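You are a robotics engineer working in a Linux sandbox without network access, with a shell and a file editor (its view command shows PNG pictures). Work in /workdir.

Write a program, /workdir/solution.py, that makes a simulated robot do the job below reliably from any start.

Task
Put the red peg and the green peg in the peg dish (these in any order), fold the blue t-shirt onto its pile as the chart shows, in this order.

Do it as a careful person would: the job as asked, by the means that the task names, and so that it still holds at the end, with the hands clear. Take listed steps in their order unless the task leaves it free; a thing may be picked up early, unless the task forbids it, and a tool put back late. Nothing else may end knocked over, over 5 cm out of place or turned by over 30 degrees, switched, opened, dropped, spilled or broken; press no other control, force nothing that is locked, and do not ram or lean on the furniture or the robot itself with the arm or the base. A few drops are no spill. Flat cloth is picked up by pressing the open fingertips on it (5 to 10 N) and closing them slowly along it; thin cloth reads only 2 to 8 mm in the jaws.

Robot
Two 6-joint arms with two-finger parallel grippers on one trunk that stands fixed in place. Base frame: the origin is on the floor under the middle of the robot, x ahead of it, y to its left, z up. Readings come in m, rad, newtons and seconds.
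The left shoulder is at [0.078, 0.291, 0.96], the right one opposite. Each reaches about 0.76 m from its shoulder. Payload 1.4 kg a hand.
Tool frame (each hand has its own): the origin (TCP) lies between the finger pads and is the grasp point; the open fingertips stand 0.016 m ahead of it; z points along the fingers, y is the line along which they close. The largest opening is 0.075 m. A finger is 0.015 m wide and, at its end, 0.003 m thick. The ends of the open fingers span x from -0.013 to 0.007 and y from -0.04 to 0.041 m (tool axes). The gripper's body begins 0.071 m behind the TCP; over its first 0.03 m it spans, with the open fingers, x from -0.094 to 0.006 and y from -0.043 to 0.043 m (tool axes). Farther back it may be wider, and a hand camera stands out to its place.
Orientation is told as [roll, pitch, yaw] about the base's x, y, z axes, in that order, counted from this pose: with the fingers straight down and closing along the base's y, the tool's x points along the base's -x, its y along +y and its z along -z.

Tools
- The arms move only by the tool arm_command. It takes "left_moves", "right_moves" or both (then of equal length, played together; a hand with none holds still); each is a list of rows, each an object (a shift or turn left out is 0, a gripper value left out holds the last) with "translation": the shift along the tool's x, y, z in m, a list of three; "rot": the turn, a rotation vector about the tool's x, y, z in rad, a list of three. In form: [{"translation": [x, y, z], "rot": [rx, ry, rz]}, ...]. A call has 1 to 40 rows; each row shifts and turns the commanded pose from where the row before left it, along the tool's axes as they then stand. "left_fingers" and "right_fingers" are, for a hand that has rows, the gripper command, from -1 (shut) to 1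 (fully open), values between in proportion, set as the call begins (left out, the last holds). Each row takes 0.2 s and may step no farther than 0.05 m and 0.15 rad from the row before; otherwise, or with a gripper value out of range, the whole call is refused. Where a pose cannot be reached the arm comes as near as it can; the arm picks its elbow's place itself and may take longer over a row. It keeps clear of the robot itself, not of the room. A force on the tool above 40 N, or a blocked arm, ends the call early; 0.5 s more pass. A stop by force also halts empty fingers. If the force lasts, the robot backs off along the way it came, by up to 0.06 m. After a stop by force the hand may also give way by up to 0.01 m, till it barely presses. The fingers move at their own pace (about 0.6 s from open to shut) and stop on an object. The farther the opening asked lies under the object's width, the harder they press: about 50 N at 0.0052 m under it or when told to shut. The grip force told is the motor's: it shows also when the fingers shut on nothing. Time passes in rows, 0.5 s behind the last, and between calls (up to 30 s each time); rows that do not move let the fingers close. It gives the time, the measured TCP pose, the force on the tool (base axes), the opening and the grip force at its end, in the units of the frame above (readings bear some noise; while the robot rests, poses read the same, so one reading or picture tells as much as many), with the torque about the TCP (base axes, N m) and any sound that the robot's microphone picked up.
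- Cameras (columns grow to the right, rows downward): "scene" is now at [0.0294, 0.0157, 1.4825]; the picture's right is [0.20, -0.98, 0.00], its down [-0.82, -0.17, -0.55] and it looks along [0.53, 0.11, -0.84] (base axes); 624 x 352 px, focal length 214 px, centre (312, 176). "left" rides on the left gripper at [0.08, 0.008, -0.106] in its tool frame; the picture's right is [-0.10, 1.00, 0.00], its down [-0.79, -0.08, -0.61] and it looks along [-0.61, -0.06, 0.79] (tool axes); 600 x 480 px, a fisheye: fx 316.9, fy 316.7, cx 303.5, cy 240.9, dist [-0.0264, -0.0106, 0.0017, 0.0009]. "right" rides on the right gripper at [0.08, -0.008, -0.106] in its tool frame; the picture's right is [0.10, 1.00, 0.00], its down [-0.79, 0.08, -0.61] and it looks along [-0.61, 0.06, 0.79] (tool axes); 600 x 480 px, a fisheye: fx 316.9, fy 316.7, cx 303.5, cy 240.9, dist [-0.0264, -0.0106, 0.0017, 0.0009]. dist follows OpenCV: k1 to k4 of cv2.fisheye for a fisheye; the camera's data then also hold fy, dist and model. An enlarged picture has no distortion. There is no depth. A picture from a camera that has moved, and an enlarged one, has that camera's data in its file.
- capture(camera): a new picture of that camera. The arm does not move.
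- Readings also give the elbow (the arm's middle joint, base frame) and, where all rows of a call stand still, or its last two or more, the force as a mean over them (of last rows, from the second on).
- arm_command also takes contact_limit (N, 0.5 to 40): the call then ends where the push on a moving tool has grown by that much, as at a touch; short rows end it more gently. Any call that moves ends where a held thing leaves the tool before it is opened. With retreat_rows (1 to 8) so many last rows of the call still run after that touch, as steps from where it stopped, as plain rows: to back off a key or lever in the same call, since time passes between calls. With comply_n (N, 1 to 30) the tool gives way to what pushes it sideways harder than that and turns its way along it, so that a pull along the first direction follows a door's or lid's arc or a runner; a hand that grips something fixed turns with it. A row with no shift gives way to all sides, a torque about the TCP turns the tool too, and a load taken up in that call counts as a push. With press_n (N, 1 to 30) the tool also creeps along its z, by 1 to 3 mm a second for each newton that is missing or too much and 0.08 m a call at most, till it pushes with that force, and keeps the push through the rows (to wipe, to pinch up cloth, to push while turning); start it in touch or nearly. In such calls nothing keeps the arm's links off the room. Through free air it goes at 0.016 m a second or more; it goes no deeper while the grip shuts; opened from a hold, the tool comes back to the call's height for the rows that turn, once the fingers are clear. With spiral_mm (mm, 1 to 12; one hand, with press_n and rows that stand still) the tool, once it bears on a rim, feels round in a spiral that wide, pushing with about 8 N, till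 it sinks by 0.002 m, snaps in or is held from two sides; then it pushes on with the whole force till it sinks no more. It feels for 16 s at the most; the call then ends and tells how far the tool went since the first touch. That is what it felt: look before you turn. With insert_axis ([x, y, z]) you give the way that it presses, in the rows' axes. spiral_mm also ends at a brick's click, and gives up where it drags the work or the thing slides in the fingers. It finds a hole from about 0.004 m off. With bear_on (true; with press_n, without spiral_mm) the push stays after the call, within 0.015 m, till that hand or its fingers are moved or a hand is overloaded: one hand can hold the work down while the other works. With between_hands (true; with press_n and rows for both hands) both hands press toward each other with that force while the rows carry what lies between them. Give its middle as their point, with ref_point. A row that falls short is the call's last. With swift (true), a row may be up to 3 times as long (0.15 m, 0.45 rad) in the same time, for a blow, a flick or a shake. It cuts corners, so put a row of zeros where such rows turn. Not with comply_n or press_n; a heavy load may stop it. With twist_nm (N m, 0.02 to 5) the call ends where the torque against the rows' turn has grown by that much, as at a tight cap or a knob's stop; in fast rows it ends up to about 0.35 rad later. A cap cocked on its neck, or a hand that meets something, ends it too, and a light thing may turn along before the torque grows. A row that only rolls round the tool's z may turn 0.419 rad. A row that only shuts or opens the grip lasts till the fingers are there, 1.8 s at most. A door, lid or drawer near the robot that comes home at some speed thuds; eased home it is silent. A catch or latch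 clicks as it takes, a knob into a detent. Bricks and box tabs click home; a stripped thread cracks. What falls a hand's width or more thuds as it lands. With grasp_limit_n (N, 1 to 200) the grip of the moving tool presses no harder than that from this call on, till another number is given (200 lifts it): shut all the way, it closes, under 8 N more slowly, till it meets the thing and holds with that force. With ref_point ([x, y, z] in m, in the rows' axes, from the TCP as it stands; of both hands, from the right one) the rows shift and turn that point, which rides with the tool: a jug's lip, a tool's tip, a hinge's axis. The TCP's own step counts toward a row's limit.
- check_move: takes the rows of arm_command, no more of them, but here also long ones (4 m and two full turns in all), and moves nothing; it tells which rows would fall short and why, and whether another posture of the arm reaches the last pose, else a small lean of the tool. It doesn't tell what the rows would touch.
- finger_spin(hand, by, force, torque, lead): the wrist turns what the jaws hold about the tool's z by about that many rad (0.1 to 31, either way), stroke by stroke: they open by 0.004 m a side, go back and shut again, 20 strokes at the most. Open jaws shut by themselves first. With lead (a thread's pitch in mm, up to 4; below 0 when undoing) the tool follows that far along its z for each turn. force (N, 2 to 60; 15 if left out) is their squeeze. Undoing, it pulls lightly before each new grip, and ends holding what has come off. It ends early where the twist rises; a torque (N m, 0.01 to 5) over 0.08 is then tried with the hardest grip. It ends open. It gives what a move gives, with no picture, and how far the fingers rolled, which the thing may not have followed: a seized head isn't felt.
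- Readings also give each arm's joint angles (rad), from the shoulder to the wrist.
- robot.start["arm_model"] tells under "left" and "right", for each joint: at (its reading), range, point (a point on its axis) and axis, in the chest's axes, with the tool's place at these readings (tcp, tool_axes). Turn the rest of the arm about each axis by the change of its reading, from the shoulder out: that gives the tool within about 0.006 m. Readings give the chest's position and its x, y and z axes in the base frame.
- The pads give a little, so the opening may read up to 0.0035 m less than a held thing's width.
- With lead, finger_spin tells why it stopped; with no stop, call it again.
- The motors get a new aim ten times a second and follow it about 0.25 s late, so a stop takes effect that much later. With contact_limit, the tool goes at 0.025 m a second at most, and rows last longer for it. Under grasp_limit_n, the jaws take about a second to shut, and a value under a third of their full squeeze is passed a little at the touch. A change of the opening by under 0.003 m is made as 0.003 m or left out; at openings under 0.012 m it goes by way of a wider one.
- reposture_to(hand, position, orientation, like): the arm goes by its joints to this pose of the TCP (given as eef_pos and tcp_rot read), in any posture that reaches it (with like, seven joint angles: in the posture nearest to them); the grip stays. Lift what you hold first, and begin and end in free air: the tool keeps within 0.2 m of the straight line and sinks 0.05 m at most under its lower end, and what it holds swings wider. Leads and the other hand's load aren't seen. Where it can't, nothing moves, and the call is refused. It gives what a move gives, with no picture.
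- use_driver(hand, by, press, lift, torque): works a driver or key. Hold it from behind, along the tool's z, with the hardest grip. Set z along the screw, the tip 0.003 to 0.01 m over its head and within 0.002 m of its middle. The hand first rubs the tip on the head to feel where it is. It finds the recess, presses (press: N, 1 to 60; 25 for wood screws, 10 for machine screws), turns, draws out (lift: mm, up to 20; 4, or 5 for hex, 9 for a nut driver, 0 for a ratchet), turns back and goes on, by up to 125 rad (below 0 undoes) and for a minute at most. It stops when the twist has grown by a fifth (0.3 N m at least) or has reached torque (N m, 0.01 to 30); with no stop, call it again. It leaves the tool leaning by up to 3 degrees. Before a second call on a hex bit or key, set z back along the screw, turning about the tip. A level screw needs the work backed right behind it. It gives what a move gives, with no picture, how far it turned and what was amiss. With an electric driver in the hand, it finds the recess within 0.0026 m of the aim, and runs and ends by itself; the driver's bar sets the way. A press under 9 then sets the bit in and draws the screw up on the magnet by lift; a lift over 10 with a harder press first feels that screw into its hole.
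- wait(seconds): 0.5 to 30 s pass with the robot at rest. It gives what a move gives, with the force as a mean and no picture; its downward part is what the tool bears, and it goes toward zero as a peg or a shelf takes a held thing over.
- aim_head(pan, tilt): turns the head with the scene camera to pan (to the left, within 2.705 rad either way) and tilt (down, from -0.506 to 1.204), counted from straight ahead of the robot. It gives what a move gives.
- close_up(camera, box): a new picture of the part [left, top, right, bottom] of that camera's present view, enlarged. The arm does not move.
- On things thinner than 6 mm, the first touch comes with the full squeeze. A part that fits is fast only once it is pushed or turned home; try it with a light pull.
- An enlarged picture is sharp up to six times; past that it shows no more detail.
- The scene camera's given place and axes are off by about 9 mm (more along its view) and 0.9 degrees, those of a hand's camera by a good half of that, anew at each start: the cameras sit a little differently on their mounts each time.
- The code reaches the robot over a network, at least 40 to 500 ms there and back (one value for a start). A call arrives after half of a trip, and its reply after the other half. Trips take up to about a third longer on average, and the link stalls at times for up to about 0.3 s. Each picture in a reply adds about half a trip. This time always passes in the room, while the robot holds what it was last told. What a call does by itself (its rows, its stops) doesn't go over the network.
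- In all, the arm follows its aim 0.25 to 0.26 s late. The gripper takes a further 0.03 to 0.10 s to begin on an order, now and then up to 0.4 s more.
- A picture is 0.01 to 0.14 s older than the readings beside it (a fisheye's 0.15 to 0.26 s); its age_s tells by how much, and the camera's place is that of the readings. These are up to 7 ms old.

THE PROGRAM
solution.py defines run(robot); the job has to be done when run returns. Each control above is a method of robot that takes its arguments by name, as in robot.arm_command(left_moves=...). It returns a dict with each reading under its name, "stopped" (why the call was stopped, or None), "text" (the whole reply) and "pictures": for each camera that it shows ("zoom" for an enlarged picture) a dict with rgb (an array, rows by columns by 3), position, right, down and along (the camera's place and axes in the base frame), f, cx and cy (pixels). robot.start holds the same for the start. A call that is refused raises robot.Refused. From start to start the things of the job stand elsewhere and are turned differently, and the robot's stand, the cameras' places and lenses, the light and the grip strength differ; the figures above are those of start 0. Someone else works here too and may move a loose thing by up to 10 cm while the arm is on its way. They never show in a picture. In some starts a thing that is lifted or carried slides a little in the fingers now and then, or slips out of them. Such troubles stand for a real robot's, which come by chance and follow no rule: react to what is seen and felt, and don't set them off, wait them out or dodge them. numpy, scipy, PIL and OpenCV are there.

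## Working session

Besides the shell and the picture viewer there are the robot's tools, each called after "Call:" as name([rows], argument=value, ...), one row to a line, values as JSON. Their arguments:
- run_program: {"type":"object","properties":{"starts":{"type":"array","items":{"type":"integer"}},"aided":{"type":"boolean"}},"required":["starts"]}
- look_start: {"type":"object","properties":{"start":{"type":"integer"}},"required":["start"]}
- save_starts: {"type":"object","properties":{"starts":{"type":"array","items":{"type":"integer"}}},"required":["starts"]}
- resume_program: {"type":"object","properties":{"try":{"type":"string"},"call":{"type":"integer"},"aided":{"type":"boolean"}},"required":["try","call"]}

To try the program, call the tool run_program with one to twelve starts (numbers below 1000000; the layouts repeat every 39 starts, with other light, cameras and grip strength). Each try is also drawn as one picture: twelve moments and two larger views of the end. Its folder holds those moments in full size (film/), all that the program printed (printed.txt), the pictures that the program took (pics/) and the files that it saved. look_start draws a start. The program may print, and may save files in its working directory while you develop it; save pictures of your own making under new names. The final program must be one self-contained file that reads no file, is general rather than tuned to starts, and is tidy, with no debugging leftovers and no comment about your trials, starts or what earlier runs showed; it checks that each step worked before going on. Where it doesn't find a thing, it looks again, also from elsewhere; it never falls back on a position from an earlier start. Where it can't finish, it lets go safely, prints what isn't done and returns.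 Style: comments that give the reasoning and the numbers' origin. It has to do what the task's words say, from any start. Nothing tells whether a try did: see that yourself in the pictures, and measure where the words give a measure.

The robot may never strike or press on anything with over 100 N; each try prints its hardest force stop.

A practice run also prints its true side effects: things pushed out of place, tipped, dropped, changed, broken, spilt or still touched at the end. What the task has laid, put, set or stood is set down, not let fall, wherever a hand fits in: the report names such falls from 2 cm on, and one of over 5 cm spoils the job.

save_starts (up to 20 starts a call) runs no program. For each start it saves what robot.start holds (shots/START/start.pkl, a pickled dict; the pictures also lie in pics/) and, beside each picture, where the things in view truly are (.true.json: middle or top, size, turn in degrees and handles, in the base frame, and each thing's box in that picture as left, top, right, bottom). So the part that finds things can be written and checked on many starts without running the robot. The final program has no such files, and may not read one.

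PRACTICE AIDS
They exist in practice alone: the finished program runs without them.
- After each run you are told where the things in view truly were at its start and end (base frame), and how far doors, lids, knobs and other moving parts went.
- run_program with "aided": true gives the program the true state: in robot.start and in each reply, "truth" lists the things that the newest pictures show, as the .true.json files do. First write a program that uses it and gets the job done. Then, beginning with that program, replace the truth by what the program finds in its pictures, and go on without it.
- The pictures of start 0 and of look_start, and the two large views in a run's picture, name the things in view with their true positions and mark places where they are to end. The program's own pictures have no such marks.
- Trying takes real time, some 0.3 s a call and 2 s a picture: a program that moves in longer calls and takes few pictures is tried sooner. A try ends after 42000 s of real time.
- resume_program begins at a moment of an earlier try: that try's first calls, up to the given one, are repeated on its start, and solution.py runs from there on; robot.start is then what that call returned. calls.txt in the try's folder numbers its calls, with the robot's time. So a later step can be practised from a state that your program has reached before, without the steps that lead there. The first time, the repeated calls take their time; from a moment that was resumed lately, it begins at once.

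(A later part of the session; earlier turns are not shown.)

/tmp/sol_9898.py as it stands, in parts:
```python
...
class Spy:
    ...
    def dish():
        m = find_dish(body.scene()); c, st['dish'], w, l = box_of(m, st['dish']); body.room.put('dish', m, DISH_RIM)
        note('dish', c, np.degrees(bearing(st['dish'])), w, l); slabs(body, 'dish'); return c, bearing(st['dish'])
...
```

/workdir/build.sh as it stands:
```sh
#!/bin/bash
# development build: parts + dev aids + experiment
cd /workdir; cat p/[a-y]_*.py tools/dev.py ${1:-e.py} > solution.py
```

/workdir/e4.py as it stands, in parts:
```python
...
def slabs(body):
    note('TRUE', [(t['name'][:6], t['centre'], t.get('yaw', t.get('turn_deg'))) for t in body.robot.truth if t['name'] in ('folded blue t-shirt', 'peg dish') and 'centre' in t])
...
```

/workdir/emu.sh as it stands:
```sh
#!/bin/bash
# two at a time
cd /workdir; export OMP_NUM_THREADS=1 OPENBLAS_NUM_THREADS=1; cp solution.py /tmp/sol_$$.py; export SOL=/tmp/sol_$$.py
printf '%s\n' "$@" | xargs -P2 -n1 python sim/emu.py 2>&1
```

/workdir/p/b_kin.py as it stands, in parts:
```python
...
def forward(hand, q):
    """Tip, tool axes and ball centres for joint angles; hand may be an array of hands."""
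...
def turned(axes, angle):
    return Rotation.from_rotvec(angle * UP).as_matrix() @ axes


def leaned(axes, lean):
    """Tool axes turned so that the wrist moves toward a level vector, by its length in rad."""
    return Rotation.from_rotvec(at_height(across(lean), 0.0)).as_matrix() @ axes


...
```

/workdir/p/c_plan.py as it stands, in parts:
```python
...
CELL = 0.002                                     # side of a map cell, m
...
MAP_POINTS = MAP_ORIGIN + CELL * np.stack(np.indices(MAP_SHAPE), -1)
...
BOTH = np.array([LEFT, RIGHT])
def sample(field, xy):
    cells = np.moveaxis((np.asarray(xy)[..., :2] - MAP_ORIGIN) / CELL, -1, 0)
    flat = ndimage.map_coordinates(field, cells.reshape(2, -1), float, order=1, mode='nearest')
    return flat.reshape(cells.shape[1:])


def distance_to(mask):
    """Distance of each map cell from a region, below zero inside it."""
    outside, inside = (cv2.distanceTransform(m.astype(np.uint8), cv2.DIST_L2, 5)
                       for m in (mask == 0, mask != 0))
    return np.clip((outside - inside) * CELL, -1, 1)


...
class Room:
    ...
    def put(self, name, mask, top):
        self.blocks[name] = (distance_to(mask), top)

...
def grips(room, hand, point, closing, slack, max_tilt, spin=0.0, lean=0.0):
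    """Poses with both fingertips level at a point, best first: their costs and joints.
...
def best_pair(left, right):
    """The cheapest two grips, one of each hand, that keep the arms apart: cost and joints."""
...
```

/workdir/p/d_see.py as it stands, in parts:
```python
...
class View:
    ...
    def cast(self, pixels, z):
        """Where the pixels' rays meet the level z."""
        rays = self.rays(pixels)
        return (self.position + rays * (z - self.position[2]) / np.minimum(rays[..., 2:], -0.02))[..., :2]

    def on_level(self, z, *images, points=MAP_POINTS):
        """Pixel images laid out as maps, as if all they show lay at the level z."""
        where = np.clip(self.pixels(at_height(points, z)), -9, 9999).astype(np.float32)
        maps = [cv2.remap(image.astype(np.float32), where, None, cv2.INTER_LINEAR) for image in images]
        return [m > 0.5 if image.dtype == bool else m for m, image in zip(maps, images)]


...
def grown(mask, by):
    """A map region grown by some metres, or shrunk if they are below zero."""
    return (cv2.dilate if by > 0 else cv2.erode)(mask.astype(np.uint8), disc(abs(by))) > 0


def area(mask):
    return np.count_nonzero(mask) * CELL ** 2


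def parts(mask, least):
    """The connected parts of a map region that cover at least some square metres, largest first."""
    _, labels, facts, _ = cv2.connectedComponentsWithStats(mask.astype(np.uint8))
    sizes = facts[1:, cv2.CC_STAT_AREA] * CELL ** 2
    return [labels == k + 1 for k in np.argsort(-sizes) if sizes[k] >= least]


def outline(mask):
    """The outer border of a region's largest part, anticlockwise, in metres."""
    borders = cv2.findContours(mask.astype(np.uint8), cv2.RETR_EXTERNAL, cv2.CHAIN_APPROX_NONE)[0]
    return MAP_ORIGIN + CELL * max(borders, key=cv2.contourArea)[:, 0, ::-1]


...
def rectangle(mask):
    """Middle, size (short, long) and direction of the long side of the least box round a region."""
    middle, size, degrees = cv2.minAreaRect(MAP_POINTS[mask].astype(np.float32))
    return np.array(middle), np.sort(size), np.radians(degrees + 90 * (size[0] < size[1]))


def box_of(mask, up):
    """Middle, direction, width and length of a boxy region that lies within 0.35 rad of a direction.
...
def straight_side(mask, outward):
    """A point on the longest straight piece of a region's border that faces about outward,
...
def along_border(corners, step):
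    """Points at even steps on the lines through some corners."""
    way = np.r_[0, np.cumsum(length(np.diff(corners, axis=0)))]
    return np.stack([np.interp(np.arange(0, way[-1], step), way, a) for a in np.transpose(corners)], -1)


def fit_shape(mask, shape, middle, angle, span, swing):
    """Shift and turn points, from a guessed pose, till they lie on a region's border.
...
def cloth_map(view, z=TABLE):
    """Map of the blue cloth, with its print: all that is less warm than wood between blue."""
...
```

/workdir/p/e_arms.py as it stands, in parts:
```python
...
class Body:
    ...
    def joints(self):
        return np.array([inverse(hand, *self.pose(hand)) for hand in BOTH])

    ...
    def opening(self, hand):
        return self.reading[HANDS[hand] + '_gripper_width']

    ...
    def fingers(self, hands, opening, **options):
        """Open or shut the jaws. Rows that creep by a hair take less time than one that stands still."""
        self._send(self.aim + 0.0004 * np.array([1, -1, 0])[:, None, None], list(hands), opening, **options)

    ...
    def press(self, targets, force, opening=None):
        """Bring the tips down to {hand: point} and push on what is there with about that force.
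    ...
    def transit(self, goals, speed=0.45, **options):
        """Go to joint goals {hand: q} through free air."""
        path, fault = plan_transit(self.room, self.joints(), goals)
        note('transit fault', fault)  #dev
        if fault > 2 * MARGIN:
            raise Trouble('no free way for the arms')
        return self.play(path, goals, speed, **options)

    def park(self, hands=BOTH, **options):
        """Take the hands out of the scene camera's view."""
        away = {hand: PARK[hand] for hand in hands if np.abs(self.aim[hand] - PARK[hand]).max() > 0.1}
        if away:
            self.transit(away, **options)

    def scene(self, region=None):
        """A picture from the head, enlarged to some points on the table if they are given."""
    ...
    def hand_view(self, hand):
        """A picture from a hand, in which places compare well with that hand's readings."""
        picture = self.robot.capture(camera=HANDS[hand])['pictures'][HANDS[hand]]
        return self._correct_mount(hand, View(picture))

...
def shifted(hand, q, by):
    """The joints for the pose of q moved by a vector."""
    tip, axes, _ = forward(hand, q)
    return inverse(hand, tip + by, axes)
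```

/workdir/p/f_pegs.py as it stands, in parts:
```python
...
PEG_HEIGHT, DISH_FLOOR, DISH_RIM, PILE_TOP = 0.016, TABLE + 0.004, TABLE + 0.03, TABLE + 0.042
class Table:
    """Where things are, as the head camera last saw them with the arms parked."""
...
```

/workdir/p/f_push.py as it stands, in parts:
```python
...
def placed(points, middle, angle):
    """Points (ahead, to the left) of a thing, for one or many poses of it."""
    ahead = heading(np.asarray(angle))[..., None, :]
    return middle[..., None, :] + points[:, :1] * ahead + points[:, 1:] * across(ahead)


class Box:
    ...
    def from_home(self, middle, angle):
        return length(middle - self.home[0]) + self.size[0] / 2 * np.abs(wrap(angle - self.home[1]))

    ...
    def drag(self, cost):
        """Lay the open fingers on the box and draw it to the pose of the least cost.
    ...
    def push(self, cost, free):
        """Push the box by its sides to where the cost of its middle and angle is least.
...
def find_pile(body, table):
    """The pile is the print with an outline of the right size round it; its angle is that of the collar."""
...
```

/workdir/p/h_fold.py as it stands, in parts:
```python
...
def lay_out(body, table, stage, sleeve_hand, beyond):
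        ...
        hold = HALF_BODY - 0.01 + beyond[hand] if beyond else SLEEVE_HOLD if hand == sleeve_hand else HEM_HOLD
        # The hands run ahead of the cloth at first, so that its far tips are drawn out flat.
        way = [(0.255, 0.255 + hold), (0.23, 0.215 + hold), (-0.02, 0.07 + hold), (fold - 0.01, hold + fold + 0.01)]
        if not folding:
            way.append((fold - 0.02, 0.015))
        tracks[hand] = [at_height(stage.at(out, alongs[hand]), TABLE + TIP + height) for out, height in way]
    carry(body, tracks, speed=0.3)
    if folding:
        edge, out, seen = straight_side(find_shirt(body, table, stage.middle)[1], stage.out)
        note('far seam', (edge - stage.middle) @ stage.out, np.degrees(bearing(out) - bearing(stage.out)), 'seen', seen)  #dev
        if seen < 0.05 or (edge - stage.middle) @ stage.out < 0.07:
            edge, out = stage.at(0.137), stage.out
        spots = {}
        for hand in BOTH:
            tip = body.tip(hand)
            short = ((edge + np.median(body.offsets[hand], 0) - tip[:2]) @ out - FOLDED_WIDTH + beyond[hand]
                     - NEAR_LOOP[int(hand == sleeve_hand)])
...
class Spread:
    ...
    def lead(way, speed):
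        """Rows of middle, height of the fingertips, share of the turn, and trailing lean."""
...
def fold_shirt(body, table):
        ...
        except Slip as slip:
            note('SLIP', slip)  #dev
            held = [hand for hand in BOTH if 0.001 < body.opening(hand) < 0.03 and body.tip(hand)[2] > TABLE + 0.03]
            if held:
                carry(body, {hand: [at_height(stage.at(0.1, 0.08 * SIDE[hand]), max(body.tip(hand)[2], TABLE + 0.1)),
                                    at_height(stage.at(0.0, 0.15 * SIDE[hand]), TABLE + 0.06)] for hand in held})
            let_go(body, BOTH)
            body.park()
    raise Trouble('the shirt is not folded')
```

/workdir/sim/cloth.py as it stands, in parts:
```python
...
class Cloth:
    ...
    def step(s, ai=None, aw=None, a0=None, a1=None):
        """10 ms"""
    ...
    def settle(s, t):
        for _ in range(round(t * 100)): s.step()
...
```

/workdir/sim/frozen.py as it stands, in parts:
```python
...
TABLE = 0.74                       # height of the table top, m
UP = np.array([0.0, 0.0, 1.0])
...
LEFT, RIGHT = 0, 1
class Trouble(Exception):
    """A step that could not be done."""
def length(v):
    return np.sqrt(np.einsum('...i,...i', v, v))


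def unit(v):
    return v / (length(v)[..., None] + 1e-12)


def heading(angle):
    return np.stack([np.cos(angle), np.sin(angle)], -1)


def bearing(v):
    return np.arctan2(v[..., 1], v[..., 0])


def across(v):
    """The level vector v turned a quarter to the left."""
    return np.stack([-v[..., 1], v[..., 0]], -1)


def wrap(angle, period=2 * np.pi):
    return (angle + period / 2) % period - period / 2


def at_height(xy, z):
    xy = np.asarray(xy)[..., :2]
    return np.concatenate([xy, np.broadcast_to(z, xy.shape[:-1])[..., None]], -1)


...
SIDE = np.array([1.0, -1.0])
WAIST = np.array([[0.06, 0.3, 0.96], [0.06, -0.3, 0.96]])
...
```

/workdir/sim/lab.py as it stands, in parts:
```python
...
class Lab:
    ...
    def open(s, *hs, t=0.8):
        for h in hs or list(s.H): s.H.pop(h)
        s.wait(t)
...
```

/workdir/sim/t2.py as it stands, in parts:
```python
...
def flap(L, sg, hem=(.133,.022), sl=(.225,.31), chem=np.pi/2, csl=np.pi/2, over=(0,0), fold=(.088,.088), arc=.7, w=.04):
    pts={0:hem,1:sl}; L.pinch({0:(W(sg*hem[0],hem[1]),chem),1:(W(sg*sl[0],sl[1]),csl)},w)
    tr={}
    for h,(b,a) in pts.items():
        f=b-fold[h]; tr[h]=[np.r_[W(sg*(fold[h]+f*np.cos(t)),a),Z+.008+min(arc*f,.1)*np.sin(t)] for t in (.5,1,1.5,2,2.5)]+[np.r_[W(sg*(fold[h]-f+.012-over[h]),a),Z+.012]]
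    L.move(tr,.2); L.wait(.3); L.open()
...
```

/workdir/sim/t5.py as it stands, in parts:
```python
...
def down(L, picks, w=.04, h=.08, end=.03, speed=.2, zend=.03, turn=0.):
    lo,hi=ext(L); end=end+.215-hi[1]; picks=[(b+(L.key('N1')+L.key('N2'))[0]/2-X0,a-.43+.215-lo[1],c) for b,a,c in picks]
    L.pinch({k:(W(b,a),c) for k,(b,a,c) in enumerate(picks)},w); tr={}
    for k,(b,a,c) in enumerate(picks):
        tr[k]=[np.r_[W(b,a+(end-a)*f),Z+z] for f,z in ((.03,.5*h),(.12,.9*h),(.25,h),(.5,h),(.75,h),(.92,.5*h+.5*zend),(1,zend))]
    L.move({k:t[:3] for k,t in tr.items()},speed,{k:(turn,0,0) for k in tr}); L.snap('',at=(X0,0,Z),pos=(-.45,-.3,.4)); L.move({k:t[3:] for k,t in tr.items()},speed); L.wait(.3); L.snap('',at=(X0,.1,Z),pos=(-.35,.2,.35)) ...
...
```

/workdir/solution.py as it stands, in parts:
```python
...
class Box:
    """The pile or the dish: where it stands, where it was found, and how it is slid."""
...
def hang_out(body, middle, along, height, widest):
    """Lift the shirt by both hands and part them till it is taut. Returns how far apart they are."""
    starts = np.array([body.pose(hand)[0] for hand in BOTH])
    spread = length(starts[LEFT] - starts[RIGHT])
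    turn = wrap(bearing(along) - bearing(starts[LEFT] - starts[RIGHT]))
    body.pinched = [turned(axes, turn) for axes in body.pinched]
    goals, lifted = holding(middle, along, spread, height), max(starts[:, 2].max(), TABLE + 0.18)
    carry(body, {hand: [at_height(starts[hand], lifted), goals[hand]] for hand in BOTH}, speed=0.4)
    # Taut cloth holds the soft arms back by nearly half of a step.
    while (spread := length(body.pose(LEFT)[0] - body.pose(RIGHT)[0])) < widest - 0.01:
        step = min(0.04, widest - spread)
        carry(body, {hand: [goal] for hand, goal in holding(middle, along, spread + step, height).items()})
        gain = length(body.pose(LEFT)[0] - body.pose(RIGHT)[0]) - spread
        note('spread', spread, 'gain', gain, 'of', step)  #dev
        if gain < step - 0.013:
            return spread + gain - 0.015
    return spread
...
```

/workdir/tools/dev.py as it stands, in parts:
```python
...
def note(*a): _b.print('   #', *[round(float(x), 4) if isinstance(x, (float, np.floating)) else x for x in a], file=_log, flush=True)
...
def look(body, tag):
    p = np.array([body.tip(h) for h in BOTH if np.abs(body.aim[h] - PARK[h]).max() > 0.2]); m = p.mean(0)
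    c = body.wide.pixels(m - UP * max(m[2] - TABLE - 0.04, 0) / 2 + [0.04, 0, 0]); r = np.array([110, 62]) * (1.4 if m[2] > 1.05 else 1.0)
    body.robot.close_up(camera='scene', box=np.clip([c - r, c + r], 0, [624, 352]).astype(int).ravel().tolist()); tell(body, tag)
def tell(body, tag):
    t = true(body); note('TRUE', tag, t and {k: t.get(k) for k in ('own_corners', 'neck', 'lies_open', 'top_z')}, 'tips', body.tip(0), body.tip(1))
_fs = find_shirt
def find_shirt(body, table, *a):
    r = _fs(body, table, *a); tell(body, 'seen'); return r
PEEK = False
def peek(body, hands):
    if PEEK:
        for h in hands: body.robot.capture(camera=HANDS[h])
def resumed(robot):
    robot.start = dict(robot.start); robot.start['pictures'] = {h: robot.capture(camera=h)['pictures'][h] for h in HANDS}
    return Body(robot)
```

View /workdir/view/a.png

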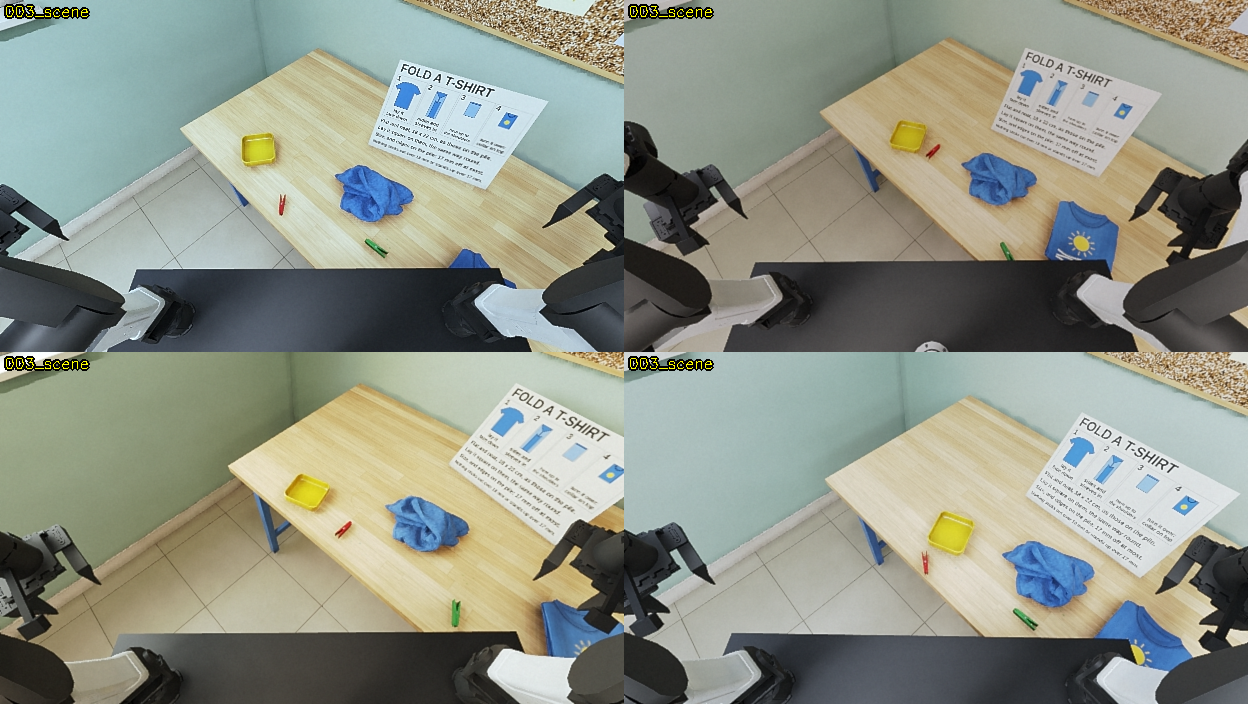

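```bash
cd /workdir; rm p/h_fold.py; cat > p/g_cloth.py <<'E'
# ---------------------------------------------------------------- handling cloth
PINCH_OPENING, PINCH_FORCE = 0.04, 6.0    # the ridge between the jaws is half the opening high
PINCH_TILT = 0.45                         # fingers that lean more slide over the cloth
PINCH_REACH = 0.565                       # from the waist, with that tilt
HOVER = 0.07                              # fingertips pass over any fold at this height


class Slip(Trouble):
    """The cloth was not caught, has left the fingers, or does not lie as it should."""


def within(cloth, tip, least=0.022):
    """The point nearest to a tip of the cloth at which both fingertips are on it."""
    inner = MAP_POINTS[grown(cloth, -0.014)]
    gaps = length(inner - tip)
    return inner[np.argmin(np.where(gaps > least, gaps, 1))]


def chord(cloth, point, direction):
    """The first and the last place at which a line through a point lies on the cloth."""
    line = point + np.arange(-0.5, 0.5, CELL / 2)[:, None] * direction
    line = line[sample(cloth.astype(float), line) > 0.5]
    if not len(line):
        raise Slip('the shirt does not lie as it should')
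    return line[[0, -1]]


def seen_shift(view, cloth, point, guess, level):
    """How far the cloth round a point lies, in a hand's view, from where a map has it."""
    near = CELL * np.stack(np.mgrid[-32:33, -32:33], -1)
    around = point + guess + CELL * np.stack(np.mgrid[-50:51, -50:51], -1)
    shape = sample(cloth.astype(float), point + near)
    weight = np.exp(-(length(near) / 0.045) ** 2)
    blue = sample(cloth_map(view, level).astype(float), around)
    known = view.on_level(level, ~view.hidden, points=around)[0]
    misfit = sum(cv2.matchTemplate(a.astype(np.float32), b.astype(np.float32), cv2.TM_CCORR)
                 for a, b in ((known * blue, weight * (1 - shape)), (known * (1 - blue), weight * shape)))
    shifts = CELL * np.stack(np.mgrid[-18:19, -18:19], -1)
    misfit = misfit / weight.sum() + 20 * length(shifts) ** 2       # along a straight edge, stay
    note('shift', guess + shifts.reshape(-1, 2)[np.argmin(misfit)], 'misfit', misfit.min())  #dev
    return guess + shifts.reshape(-1, 2)[np.argmin(misfit)]


def hover(body, cloth, picks, level, height=HOVER, spin=(0.0, 0.0)):
    """Hold the hands over {hand: (point of a map, direction of the jaws' travel, slack of that)}.

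    Each hand's camera then tells where that hand has the point, which is added to its offsets.
    Returns the places at which the hands touch the table there.
    """
    options = [(np.zeros(1), q[None]) for q in body.joints()]
    for hand, (point, closing, slack) in picks.items():
        options[hand] = grips(body.room, hand, at_height(point + body.offset(hand), level - 0.003),
                              closing, slack, PINCH_TILT, spin[hand])
    poses = best_pair(*options)[1]
    if poses is None:
        raise Slip('the cloth is out of reach')
    body.transit({hand: shifted(hand, poses[hand], height * UP) for hand in picks}, opening=PINCH_OPENING)
    places = {}
    for hand, (point, _, _) in picks.items():
        guess = body.offset(hand)
        body.offsets[hand].append(seen_shift(body.hand_view(hand), cloth, point, guess, level))
        tip, body.pinched[hand], _ = forward(hand, poses[hand])
        places[hand] = tip + at_height(body.offsets[hand][-1] - guess, 0.0)
        note('hover', hand, point, 'closing', np.degrees(bearing(body.pinched[hand][:, 1])), 'tilt', np.arccos(-body.pinched[hand][2, 2]))  #dev
    return places


def pinch(body, cloth, picks, level=TABLE + 0.003, spin=(0.0, 0.0)):
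    """Pinch the cloth up at some picks. Returns the points of the map that the hands have come to."""
    body.press(hover(body, cloth, picks, level, spin=spin), PINCH_FORCE)
    body.fingers(picks, 0.0)
    peek(body, picks)  #dev
    check_hold(body, picks)
    return {hand: body.tip(hand)[:2] - body.offsets[hand][-1] for hand in picks}


def holds(body, hand):
    """Shut jaws read nothing, and one fold of the shirt 0.002 m."""
    return 0.001 < body.opening(hand) < 0.025


def check_hold(body, hands):
    if not all(holds(body, hand) for hand in hands):
        raise Slip('the cloth is not in the fingers')


def carry(body, stops, speed=0.35, leans=None, swing=True):
    """Lead the held cloth through {hand: points}; the hands tilt as their reach requires.

    Two hands swing round their middle, and turn with the line between them. leans tells for
    each stop which way, and by how many rad, the wrists are to go ahead of the fingers.
    """
    hands = sorted(stops)
    knots = np.stack([np.vstack([body.tip(hand), stops[hand]]) for hand in hands], 1)
    middle, half = knots.mean(1), knots[:, 0] - knots.mean(1)
    values = np.c_[middle, length(half[:, :2]), np.unwrap(bearing(half)), half[:, 2],
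                   np.zeros((len(knots), 2)) if leans is None else np.vstack([np.zeros(2), leans])]
    fine = np.linspace(0, len(knots) - 1, 4 * len(knots) - 3)[1:]
    steps = np.stack([np.interp(fine, np.arange(len(knots)), column) for column in values.T], -1)
    half = at_height(steps[:, 3:4] * heading(steps[:, 4]), steps[:, 5])
    turns, axes = swing * (steps[:, 4] - values[0, 4]), {}
    for hand in hands:
        axes[hand] = np.array([leaned(turned(body.pinched[hand], turn), lean) for turn, lean in zip(turns, steps[:, 6:])])
        body.pinched[hand] = turned(body.pinched[hand], turns[-1])
    body.lead({hand: steps[:, :3] + sign * half for hand, sign in zip(hands, (1, -1))},
              0.012 if leans is None else 0.03, axes, speed=speed)
    check_hold(body, hands)


def let_go(body, hands, wipe=(0.0, 0.0)):
    """Open the fingers and draw them out of the ridge; a wipe along the table lays that over."""
    body.fingers(hands, PINCH_OPENING)
    body.lead({hand: body.tip(hand) + at_height([wipe, wipe], [0.004, 0.05]) for hand in hands})
    peek(body, hands)  #dev


def spread_of(body):
    return length(body.tip(LEFT) - body.tip(RIGHT))


def abreast(middle, way, spread):
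    """Places of the two hands, some way apart, that go side by side along a way toward the robot."""
    return {hand: middle - SIDE[hand] * spread / 2 * across(way) for hand in BOTH}


def lift(body, places, height):
    """Lift the shirt clear of the table, and bring the hands to {hand: place} at a height."""
    clear = max(TABLE + 0.18, *(body.tip(hand)[2] for hand in places))
    carry(body, {hand: [at_height(body.tip(hand), clear), at_height(place, TABLE + height)]
                 for hand, place in places.items()}, speed=0.4)


def lay(body, ends, way, hung, laid, lowest=0.018):
    """Lay some length of the hanging shirt down while the hands go along a way to {hand: place}.

    The face that looks along the way goes down. The hands run ahead of the cloth at first, so
    that it leaves the table at 60 degrees and is drawn out flat.
    """
    stops = [(laid, hung + 0.01), (laid - 0.025, hung - 0.03), (0.23 * laid, hung - 0.49 * laid), (0.0, hung - 0.92 * laid)]
    carry(body, {hand: [at_height(end - back * way, TABLE + max(height, lowest)) for back, height in stops]
                 for hand, end in ends.items()}, speed=0.3)


E
cat > p/h_spread.py <<'E'
# ---------------------------------------------------------------- spreading the shirt
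# The outline of half the shirt as it lies flat: distance from the middle line, height above the hem.
PATTERN = np.array([[0.04, 0], [0.148, 0], [0.15, 0.245], [0.19, 0.23], [0.245, 0.305], [0.137, 0.378], [0.052, 0.423]])
HALF_SPAN, SHIRT_LENGTH = PATTERN.max(0)
LONGEST = 0.52                                  # the shirt's diagonal: it hangs no lower than this
FOLDED_WIDTH, FOLDED_LENGTH = 0.182, 0.22       # as the chart and the pile have them
FOLD = FOLDED_WIDTH / 2


def beyond(values):
    return np.maximum(values, 0)


class Stage:
    """The place on the table where the shirt is worked on, lying sideways, with the pile and the dish.

    "out" runs across the shirt, away from the robot, and "along" to the left.
    """

    def __init__(self, body, table):
        self.body, self.table = body, table
        self.pile = find_pile(body, table)
        self.dish = Box(body, 'dish', dish_map, DISH_SIZE, DISH_RIM, *rectangle(table.dish)[::2])
        x, y, turn = (a.ravel() for a in np.meshgrid(
            np.arange(0.25, 0.6, 0.01), np.arange(-0.36, 0.36, 0.015), np.arange(-1.0, 0.55, 0.1)))
        middle = np.stack([x, y], -1)

        def spots(outs, alongs):
            return placed(np.array(list(itertools.product(outs, alongs))), middle, turn)

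        covered = spots([-0.1, 0, 0.1, 0.2, 0.25], np.linspace(-0.23, 0.23, 5))
        cost = (beyond(0.025 - sample(distance_to(table.chart), covered)).max(1)
                + 3 * beyond(0.005 - sample(table.depth, covered)).max(1)
                + 2 * beyond(0.27 - spots([-0.11], [-0.18, 0.18])[..., 0]).max(1) + 0.05 * turn ** 2)
        for hand in BOTH:
            corners = np.hstack([spots([0.137], [0.197 * SIDE[hand]]), spots([0.18], [0.14 * SIDE[hand]])])
            cost += 6 * beyond(length(corners - WAIST[hand, :2]) - 0.48).max(1) ** 2
        best = np.argmin(cost)
        self.middle, self.out, self.along = middle[best], heading(turn[best]), across(heading(turn[best]))
        note('stage', self.middle, turn[best], 'cost', cost[best])  #dev

    def at(self, out, along=0.0):
        """A place on the stage, as the hands reckon it."""
        offset = (self.body.offset(LEFT) + self.body.offset(RIGHT)) / 2
        return self.middle + offset + out * self.out + along * self.along

    def shirt(self, height=0.003):
        """Map of the shirt, from a picture of the stage or else of the whole table."""
        for region in (self.middle + np.array([[-0.2, -0.38], [0.36, 0.38], [-0.2, 0.38], [0.36, -0.38]]), None):
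            self.view = self.body.scene(region)
            allowed = ~grown(self.pile.cover, 0.012) & ~self.table.chart & (self.table.depth > -0.06)
            if found := parts(cloth_map(self.view, TABLE + height) & allowed & (length(MAP_POINTS) < 0.95), 0.006):
                tell(self.body, 'seen')  #dev
                return found[0]
        raise Trouble('the shirt is not in sight')

    def free(self, *things):
        """Map of the distance to the chart, some other things, and the table's edge."""
        return np.minimum(distance_to(np.any([self.table.chart, *things], 0)), self.table.depth + 0.03)

    def clear(self):
        """Slide the pile and the dish out of the 0.26 m to either side that the shirt takes."""
        for box, side, other in ((self.pile, -1, self.dish), (self.dish, 1, self.pile)):
            def gap(middle, angle):
                return np.min(side * (placed(CORNERS * box.size, middle, angle) - self.middle) @ self.along, -1)

            def cost(middle, angle):
                return (beyond(0.285 - gap(middle, angle)) + 0.2 * box.from_home(middle, angle)
                        + beyond(0.05 - sample(self.table.depth, middle)) + beyond(0.32 - middle[..., 0]))

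            if gap(box.middle, box.angle) < 0.25:
                if box is self.pile:
                    box.drag(cost)
                else:
                    box.push(cost, self.free(other.map, self.shirt()))

    def restore(self):
        for box, other in ((self.pile, self.dish), (self.dish, self.pile)):
            if box.from_home(box.middle, box.angle) > 0.025:
                box.push(box.from_home, self.free(other.map))


class Lie:
    """How the shirt lies, by the outline of its far side: its hem's middle, and its ways across and up."""

    def __init__(self, cloth, stage):
        edge, start = along_border(PATTERN, 0.016) - [0.1, 0.2], MAP_POINTS[cloth].mean(0) + 0.08 * stage.out
        fits = [fit_shape(cloth, edge * [1, -SIDE[hand]], start, bearing(stage.out), 0.12, 0.7) for hand in BOTH]
        self.hem_hand = int(np.argmin([fit[0] for fit in fits]))
        misfit, middle, angle = fits[self.hem_hand]
        self.cloth, self.out = cloth, heading(angle)
        self.up = -SIDE[self.hem_hand] * across(self.out)
        self.origin = middle - 0.1 * self.out - 0.2 * self.up
        # A smooth side fits within 0.006 m, and the shirt then shows 0.11 square metres.
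        self.flat = misfit < 0.008 and area(cloth) > 0.09
        point, inward, straight = straight_side(cloth, -self.out)
        self.fold, self.inward = point, -inward
        folds = [(self.at(0, up) - point) @ self.inward for up in (0.0, SHIRT_LENGTH)]
        self.neat = self.flat and straight > 0.22 and all(abs(fold - FOLD) < 0.022 for fold in folds)
        note('lie: misfit', misfit, 'area', area(cloth), 'flat', self.flat, 'hem', self.hem_hand, 'turn', np.degrees(angle), 'straight', straight, 'folds', np.array(folds), 'neat', self.neat)  #dev

    def at(self, out, up):
        return self.origin + out * self.out + up * self.up


def hanging(body, stage, hands):
    """How far the shirt hangs below the hands at most, and over half of their spread; and whether its print shows."""
    view, tips = body.scene(), np.array([body.tip(hand) for hand in hands])
    line = np.linspace(tips[0] + at_height(0.06 * stage.along, 0.0), tips[-1] - at_height(0.06 * stage.along, 0.0), 100)
    drops = np.arange(0.03, tips[0, 2] - TABLE + 0.03, 0.004)
    pixels = view.pixels(line - drops[:, None, None] * UP)
    columns, rows = np.moveaxis(np.clip(pixels, 0, np.array(view.blue.shape[::-1]) - 1).astype(int), -1, 0)
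    shown = sample(grown(stage.pile.cover, 0.02).astype(float), view.cast(pixels, TABLE)) == 0
    lowest = np.sort(np.max((view.blue[rows, columns] & shown) * drops[:, None], 0))
    suns = np.count_nonzero((view.sun[rows, columns] & shown)[drops < 0.27])
    note('hung', lowest[-3], 'median', np.median(lowest), 'low quarter', lowest[25], 'sun', suns, 'spread', length(tips[0] - tips[-1])); look(body, 'hung')  #dev
    return np.clip(lowest[-3], 0.18, LONGEST), lowest[40], suns > 15


def draw_taut(body, middle, way, height):
    """Lift the shirt by both hands and part them till it is taut. Returns how far apart they are."""
    lift(body, abreast(middle, way, max(spread_of(body), 0.2)), height)
    # Taut cloth holds the soft arms back by about half of a step.
    while (spread := spread_of(body)) < LONGEST - 0.03:
        carry(body, {hand: [at_height(place, TABLE + height)] for hand, place in abreast(middle, way, spread + 0.045).items()})
        note('spread', spread, 'gain', spread_of(body) - spread)  #dev
        if spread_of(body) < spread + 0.031:
            break
    return spread_of(body) - 0.015


def best_tip(stage, cloth, hands, direction=None):
    """The hand, and the pick, for the tip that stands out the most in a direction, or else from the middle."""
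    border, middle = outline(grown(grown(cloth, -0.007), 0.007)), MAP_POINTS[cloth].mean(0)
    reach = length(border[:, None] - WAIST[hands, :2])
    worth = (length(border - middle) if direction is None else (border - middle) @ unit(direction))
    worth -= 2 * (beyond(reach.min(1) - PINCH_REACH - 0.01) + beyond(0.02 - sample(stage.table.depth, border))
                  + beyond(0.27 - border[:, 0]))
    tip = border[np.argmax(ndimage.uniform_filter1d(worth, 5, mode='wrap'))]
    point = within(cloth, tip)
    return hands[np.argmin(length(tip - WAIST[hands, :2]))], (point, bearing(across(tip - point)), np.pi / 2)


def trail(body, stage, hand):
    """Hang the shirt from one hand and draw its lowest end out on the table, for the other hand."""
    way = SIDE[hand] * stage.along
    lift(body, {hand: stage.at(0.02) - 0.13 * way}, LONGEST + 0.02)
    lay(body, {hand: stage.at(0.02) + 0.21 * way}, way, hanging(body, stage, [hand])[0], 0.35, 0.06)
    return {1 - hand: -way}


def shake_out(body, stage, newer):
    """Hang the shirt taut between the hands and lay it down. Returns where to look for the next tips.

    What hangs lowest is a corner. While the hands have opposite corners the shirt hangs doubled
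    and short; then the newer grip stays, and that corner is the next one.
    """
    spread = draw_taut(body, stage.at(0.16), -stage.out, 0.48)
    hung, mostly, _ = hanging(body, stage, BOTH)
    if hung < 0.36:
        side, older = SIDE[newer], 1 - newer
        ends = abreast(stage.at(-0.1, side * min(0.15 - spread / 2, 0)), -stage.out, spread)
        lay(body, ends, -stage.out, hung, np.clip(0.62 - stage.middle[0], 0.16, hung), 0.08)
        carry(body, {older: [at_height(stage.at(-0.07, -side * min(spread / 2, 0.17)), TABLE + 0.03)]})
        let_go(body, [older])
        body.park([older])
        return {older: stage.out + 0.3 * side * stage.along}
    if mostly > 0.36:
        # It hangs by the hem or the shoulders, and is turned so that it comes to lie sideways.
        way = -stage.along
        middle = stage.at(max(0.0, 0.28 + spread / 2 - stage.middle[0]))
        carry(body, {hand: [at_height(place, TABLE + 0.48)] for hand, place in abreast(middle - 0.2 * way, way, spread).items()})
        lay(body, abreast(middle + 0.19 * way, way, spread), way, hung, 0.41)
    else:
        lay(body, abreast(stage.at(-0.1), -stage.out, spread), -stage.out, hung, 0.35)
    if body.tip(LEFT)[2] > TABLE + 0.035:
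        carry(body, {hand: [at_height(body.tip(hand), TABLE + 0.02)] for hand in BOTH})
    let_go(body, BOTH)
    body.park()
    return {hand: stage.out + SIDE[hand] * stage.along for hand in BOTH}


def turn_over(body, stage, lie):
    """Lift the shirt by the line on which its far side is to be folded, and lay it down toward the robot.

    That turns it over, with that side and its sleeve folded in on top. Returns whether it then
    lies face down.
    """
    hem, shoulder = chord(lie.cloth, lie.at(FOLD, 0.2), lie.up)
    pinch(body, lie.cloth, {lie.hem_hand: (hem + 0.018 * lie.up, bearing(lie.out), 0.4),
                            1 - lie.hem_hand: (shoulder - 0.022 * lie.up, bearing(lie.out), 0.4)})
    # It is laid a little toward the hem's side, which evens out the reach for the later folds.
    ends = abreast(stage.at(-FOLD, 0.03 * SIDE[lie.hem_hand]), -stage.out, spread_of(body) + 0.012)
    hung = FOLD + HALF_SPAN
    lift(body, {hand: end + (hung + 0.01) * stage.out for hand, end in ends.items()}, hung + 0.03)
    face_down = hanging(body, stage, BOTH)[2]
    lay(body, ends, -stage.out, hung, hung + 0.01)
    look(body, 'laid')  #dev
    let_go(body, BOTH)
    body.park()
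    return face_down


def put_down(body, stage):
    """Set down on the stage what the hands still hold, and open them."""
    held = [hand for hand in BOTH if holds(body, hand) and body.tip(hand)[2] > TABLE + 0.035]
    with contextlib.suppress(Slip):
        if held:
            places = abreast(stage.at(0.0), -stage.out, 0.2)
            carry(body, {hand: [at_height(places[hand], max(body.tip(hand)[2], TABLE + 0.12)),
                                at_height(places[hand], TABLE + 0.03)] for hand in held}, swing=False)
    let_go(body, BOTH)
    body.park()


def spread_out(body, stage):
    """Work on the shirt till it lies face down with its near side folded in; returns how it lies."""
    wanted, face_down, tries = {}, False, 0
    for _ in range(ROUNDS):
        cloth = stage.shirt()
        try:
            lie = None if len(wanted) == 1 else Lie(cloth, stage)
            if lie and lie.neat and face_down:
                return lie
            face_down = False
            if lie and lie.flat:
                face_down = turn_over(body, stage, lie)
                wanted = {hand: stage.out + SIDE[hand] * stage.along for hand in BOTH}
                continue
            picks = dict(best_tip(stage, cloth, [hand], direction) for hand, direction in wanted.items())
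            # Both far corners are taken at once, unless they are one, or that has twice been in vain.
            tries += len(picks) == 2
            if not picks or len(picks) == 2 and (tries > 2 or length(picks[LEFT][0] - picks[RIGHT][0]) < 0.18):
                picks, tries = dict([best_tip(stage, cloth, BOTH)]), 0
            note('ROUND', list(picks), 'area', area(cloth))  #dev
            pinch(body, cloth, picks)
            newer = max(picks)
            wanted = shake_out(body, stage, newer) if holds(body, 1 - newer) else trail(body, stage, newer)
        except Slip as slip:
            note('SLIP', slip)  #dev
            put_down(body, stage)
            wanted = {}
    raise Trouble('the shirt could not be spread out')


E
cat > p/i_fold.py <<'E'
# ---------------------------------------------------------------- folding the shirt
INSET = 0.017           # pinches lie this far inside an edge, so that both fingertips are on the cloth


def fold_over(body, ways, thickness):
    """Carry what the hands hold over an arc, by {hand: vector}, and let it go on cloth of some thickness.

    The fingers trail, which helps the held edge to turn over.
    """
    arc = np.array([[0.04, 0, 0.5], [0.16, 0, 0.9], [0.4, 0, 1], [0.7, 0.3, 0.95], [0.92, 0.7, 0.5], [1, 1, 0]])
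    stops = {hand: at_height(body.tip(hand)[:2] + arc[:, :1] * way,
                             TABLE + 0.005 + arc[:, 1:] @ [thickness, np.clip(0.35 * length(way), 0.04, 0.13)])
             for hand, way in ways.items()}
    carry(body, stops, 0.2, np.outer(np.linspace(0.05, 0.3, len(arc)), unit(ways[LEFT])), swing=False)
    look(body, 'folded'); peek(body, BOTH)  #dev
    let_go(body, BOTH)
    body.park()


def fold_far_side(body, lie):
    """Fold the far side in by its hem corner and its sleeve, as far out on that as the hand reaches."""
    sleeve_hand = 1 - lie.hem_hand
    corner = chord(lie.cloth, lie.at(0.12, 0.2), lie.up)[0] + 0.022 * lie.up
    corner = chord(lie.cloth, corner, lie.out)[1] - INSET * lie.out
    spots = [lie.at(out, up) for out, up in np.linspace([0.245, 0.305], [0.18, 0.335], 8)]
    spots = [within(lie.cloth, spot, 0.02 * (k == 0)) for k, spot in enumerate(spots)]
    sleeve = next((spot for spot in spots if length(spot + body.offset(sleeve_hand) - WAIST[sleeve_hand, :2]) < PINCH_REACH), spots[-1])
    points = pinch(body, lie.cloth, {lie.hem_hand: (corner, bearing(lie.out), 0.4), sleeve_hand: (sleeve, bearing(lie.up), 1.0)})
    # The bend at the fold and that under the fingers take up some of the flap.
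    bends = {lie.hem_hand: 0.028, sleeve_hand: 0.015}
    fold_over(body, {hand: (bends[hand] - 2 * ((point - lie.fold) @ lie.inward - FOLDED_WIDTH)) * lie.inward
                     for hand, point in points.items()}, 0.012)


def lower_corners(cloth, up):
    """Picks at the two corners of the end opposite to up, the one nearer to the robot first,
    each with the side on which it lies; then the way up, the width and the length."""
    middle, up, wide, long = box_of(cloth, up)
    aside = across(up) * np.sign(across(up) @ middle)
    sides = chord(cloth, middle - (long / 2 - 0.035) * up, aside) + np.outer([INSET, -INSET], aside)
    corners = [chord(cloth, side, up)[0] + INSET * up for side in sides]
    note('box', middle, np.degrees(bearing(up)), 'size', wide, long, 'fill', area(cloth) / wide / long, 'widths', np.array([length(np.diff(chord(cloth, middle + a * long * up, aside), axis=0))[0] for a in (-0.42, -0.2, 0, 0.2, 0.38)]))  #dev
    return corners, np.sign(across(up) @ aside) * np.array([-1, 1]), middle, up, wide, long


def fold_hem_up(body, stage, lie):
    """Fold the hem of the strip up to the shoulders; the hand that has to reach across takes the near corner."""
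    cloth = stage.shirt(0.008)
    corners, sides, middle, up, wide, long = lower_corners(cloth, lie.up)
    if abs(wide - FOLDED_WIDTH) > 0.025 or abs(long - SHIRT_LENGTH) > 0.04:
        raise Slip('the sides are not folded in neatly')
    hands = (1 - lie.hem_hand, lie.hem_hand)
    points = pinch(body, cloth, {hand: (corner, bearing(up) - 0.6 * side, 0.4) for hand, corner, side in zip(hands, corners, sides)},
                   TABLE + 0.006)
    # The next pinch draws some of the upper half round the fold, so that is made 0.01 m too near the neck.
    fold = long / 2 - (FOLDED_LENGTH - 0.01)
    fold_over(body, {hand: (2 * (fold - (points[hand] - middle) @ up) - 0.03) * up + 0.004 * side * across(up)
                     for hand, side in zip(hands, sides)}, 0.022)
    return up


def fetch_pile(stage, package):
    """Draw the pile to where both hands reach all its corners, as near to its own place as can be."""
    pile, free = stage.pile, stage.free(package, stage.dish.map)

    def cost(middle, angle):
        total = (0.1 * pile.from_home(middle, angle) + beyond(middle[..., 0] - pile.home[0][0] - 0.02)
                 + 2 * beyond(0.005 - sample(free, placed(pile.border[::4], middle, angle))).max(-1))
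        for hand in BOTH:
            far, near = np.moveaxis(placed(np.array([[0.125, 0.075], [-0.095, 0.075]]) * [1, SIDE[hand]], middle, angle), -2, 0)
            total += (beyond(length(far - WAIST[hand, :2]) - 0.7) + beyond(length(near - WAIST[hand, :2]) - PINCH_REACH + 0.01)
                      + beyond(0.3 - near[..., 0]))
        return total

    pile.drag(cost)


def put_on_pile(body, stage, up):
    """Hang the folded shirt up by its fold and lay it on the pile from the collar on, which turns it over."""
    pile = stage.pile
    fetch_pile(stage, stage.shirt(0.012))
    cloth = stage.shirt(0.012)
    corners, sides, middle, up, wide, long = lower_corners(cloth, up)
    if abs(wide - FOLDED_WIDTH) > 0.03 or abs(long - FOLDED_LENGTH) > 0.04:
        raise Slip('the hem is not folded up neatly')
    collar = heading(pile.angle)
    # The corner on the left of the way up ends on the right of the way to the collar.
    hands = [RIGHT if side > 0 else LEFT for side in sides]
    spots = {hand: pile.middle - (FOLDED_LENGTH / 2 - 0.016) * collar + SIDE[hand] * (wide / 2 - INSET) * across(collar) for hand in BOTH}
    hover(body, pile.map, {hand: (spots[hand], pile.angle, 0.7) for hand in BOTH}, PILE_TOP - 0.012, 0.05)
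    shifts = [offsets[-1] for offsets in body.offsets]
    turn = wrap(pile.angle + np.pi - bearing(up))
    spin = [SIDE[hand] * (turn - wrap(bearing(spots[hand] - WAIST[hand, :2]) - bearing(corners[hands.index(hand)] - WAIST[hand, :2])))
            for hand in BOTH]
    points = pinch(body, cloth, {hand: (corner, bearing(up) - 0.25 * side, 0.55) for hand, corner, side in zip(hands, corners, sides)},
                   TABLE + 0.012, spin)
    note('fold reads', body.opening(LEFT), body.opening(RIGHT))  #dev
    hung = long - INSET + 0.008
    ends = {hand: pile.middle + shifts[hand] - (FOLDED_LENGTH / 2 - 0.016) * collar
            + (0.004 * SIDE[hand] - (points[hand] - middle) @ across(up)) * across(collar) for hand in BOTH}
    carry(body, {hand: [at_height(points[hand] + body.offsets[hand][-1] + 0.03 * up, TABLE + 0.1),
                        at_height(points[hand] + body.offsets[hand][-1] + 0.14 * up, PILE_TOP + hung + 0.02),
                        at_height(ends[hand] + (hung + 0.015) * collar, PILE_TOP + hung + 0.03)] for hand in BOTH}, 0.2)
    look(body, 'package hung'); peek(body, BOTH)  #dev
    stops = np.array([[hung + 0.01, hung + 0.005, 0], [hung - 0.015, hung - 0.025, 0], [0.055, 0.5 * hung - 0.015, 0.1],
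                      [0.012, 0.03, 0.35], [0.0, 0.014, 0.4]])
    carry(body, {hand: at_height(ends[hand] + stops[:, :1] * collar, PILE_TOP + stops[:, 1]) for hand in BOTH},
          0.15, -stops[:, 2:] * collar)
    look(body, 'package laid'); peek(body, BOTH)  #dev
    let_go(body, BOTH, -0.012 * collar)
    pile.top = PILE_TOP + 0.025
    body.room.put('pile', pile.map, pile.top)
    body.park()
    body.scene(pile.middle + 0.17 * heading(np.arange(8) * np.pi / 4)); tell(body, 'ON PILE'); note('pile was', pile.middle, np.degrees(pile.angle))  #dev


def fold_shirt(body, stage):
    for _ in range(3):
        stage.clear()
        lie = spread_out(body, stage)
        try:
            fold_far_side(body, lie)
            return put_on_pile(body, stage, fold_hem_up(body, stage, lie))
        except Slip as slip:
            note('SLIP', slip)  #dev
            put_down(body, stage)
    raise Trouble('the shirt is not folded')


E
python - <<'E'
s=open('/workdir/tools/dev.py').read()
s=s.replace('''_fs = find_shirt
def find_shirt(body, table, *a):
    r = _fs(body, table, *a); tell(body, 'seen'); return r
''','')
s=s.replace("('own_corners', 'neck', 'lies_open', 'top_z')","('own_corners', 'neck', 'lies_open', 'top_z', 'size', 'centre', 'yaw')")
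s+='''def slabs(body): note('TRUE', [(t['name'][:6], t['centre'], t.get('yaw', t.get('turn_deg'))) for t in body.robot.truth or [] if t['name'] in ('folded blue t-shirt', 'peg dish') and 'centre' in t])
'''
open('/workdir/tools/dev.py','w').write(s)
E
cat > e.py <<'E'
ROUNDS, PEEK, CAP = 12, True, 150
def main(robot):
    emu = "EMU" in globals(); flat = _os.environ.get('FLAT')
    if emu:
        for k, p in enumerate(EMU.pegs): p[0][:2] = np.array(EMU.L['dish'][:2]) + [0, 0.04 * k - 0.02]
    body = resumed(robot); table = Table(body); stage = Stage(body, table)
    if emu and flat:
        stage.clear(); EMU.cl.place(stage.at(0.01), bearing(int(flat) * stage.along), False); EMU.cl.settle(0.2)
    if not emu: stage.clear = lambda: None
    fold_shirt(body, stage); stage.restore(); slabs(body); note('ALL DONE')
E
./build.sh; time FLAT=-1 TB=900 EMU="dict(kc=30,Lb=.009,yld=4)" ./emu.sh 19 13
```

```text
19 t=216 awake 145 calls 195 real 129 [(117.7, 'arms meet'), (140.9, 'pinch missed')] pegs [20, 20] Traceback (most recent call last):
  File "solution.py", line 1613, in run
    try: main(Spy(robot))
         ~~~~^^^^^^^^^^^^
  File "solution.py", line 1638, in main
    fold_shirt(body, stage); stage.restore(); slabs(body); note('ALL DONE')
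    ~~~~~~~~~~^^^^^^^^^^^^^
  File "solution.py", line 1575, in fold_shirt
    lie = spread_out(body, stage)
  File "solution.py", line 1453, in spread_out
    raise Trouble('the shirt could not be spread out')
Trouble: the shirt could not be spread out


13 t=247 awake 145 calls 230 real 130 [(192.8, 'arms meet')] pegs [20, 20] Traceback (most recent call last):
  File "solution.py", line 1613, in run
    try: main(Spy(robot))
         ~~~~^^^^^^^^^^^^
  File "solution.py", line 1638, in main
    fold_shirt(body, stage); stage.restore(); slabs(body); note('ALL DONE')
    ~~~~~~~~~~^^^^^^^^^^^^^
  File "solution.py", line 1575, in fold_shirt
    lie = spread_out(body, stage)
  File "solution.py", line 1453, in spread_out
    raise Trouble('the shirt could not be spread out')
Trouble: the shirt could not be spread out


real	2m11.505s
user	4m13.209s
sys	0m1.271s
```

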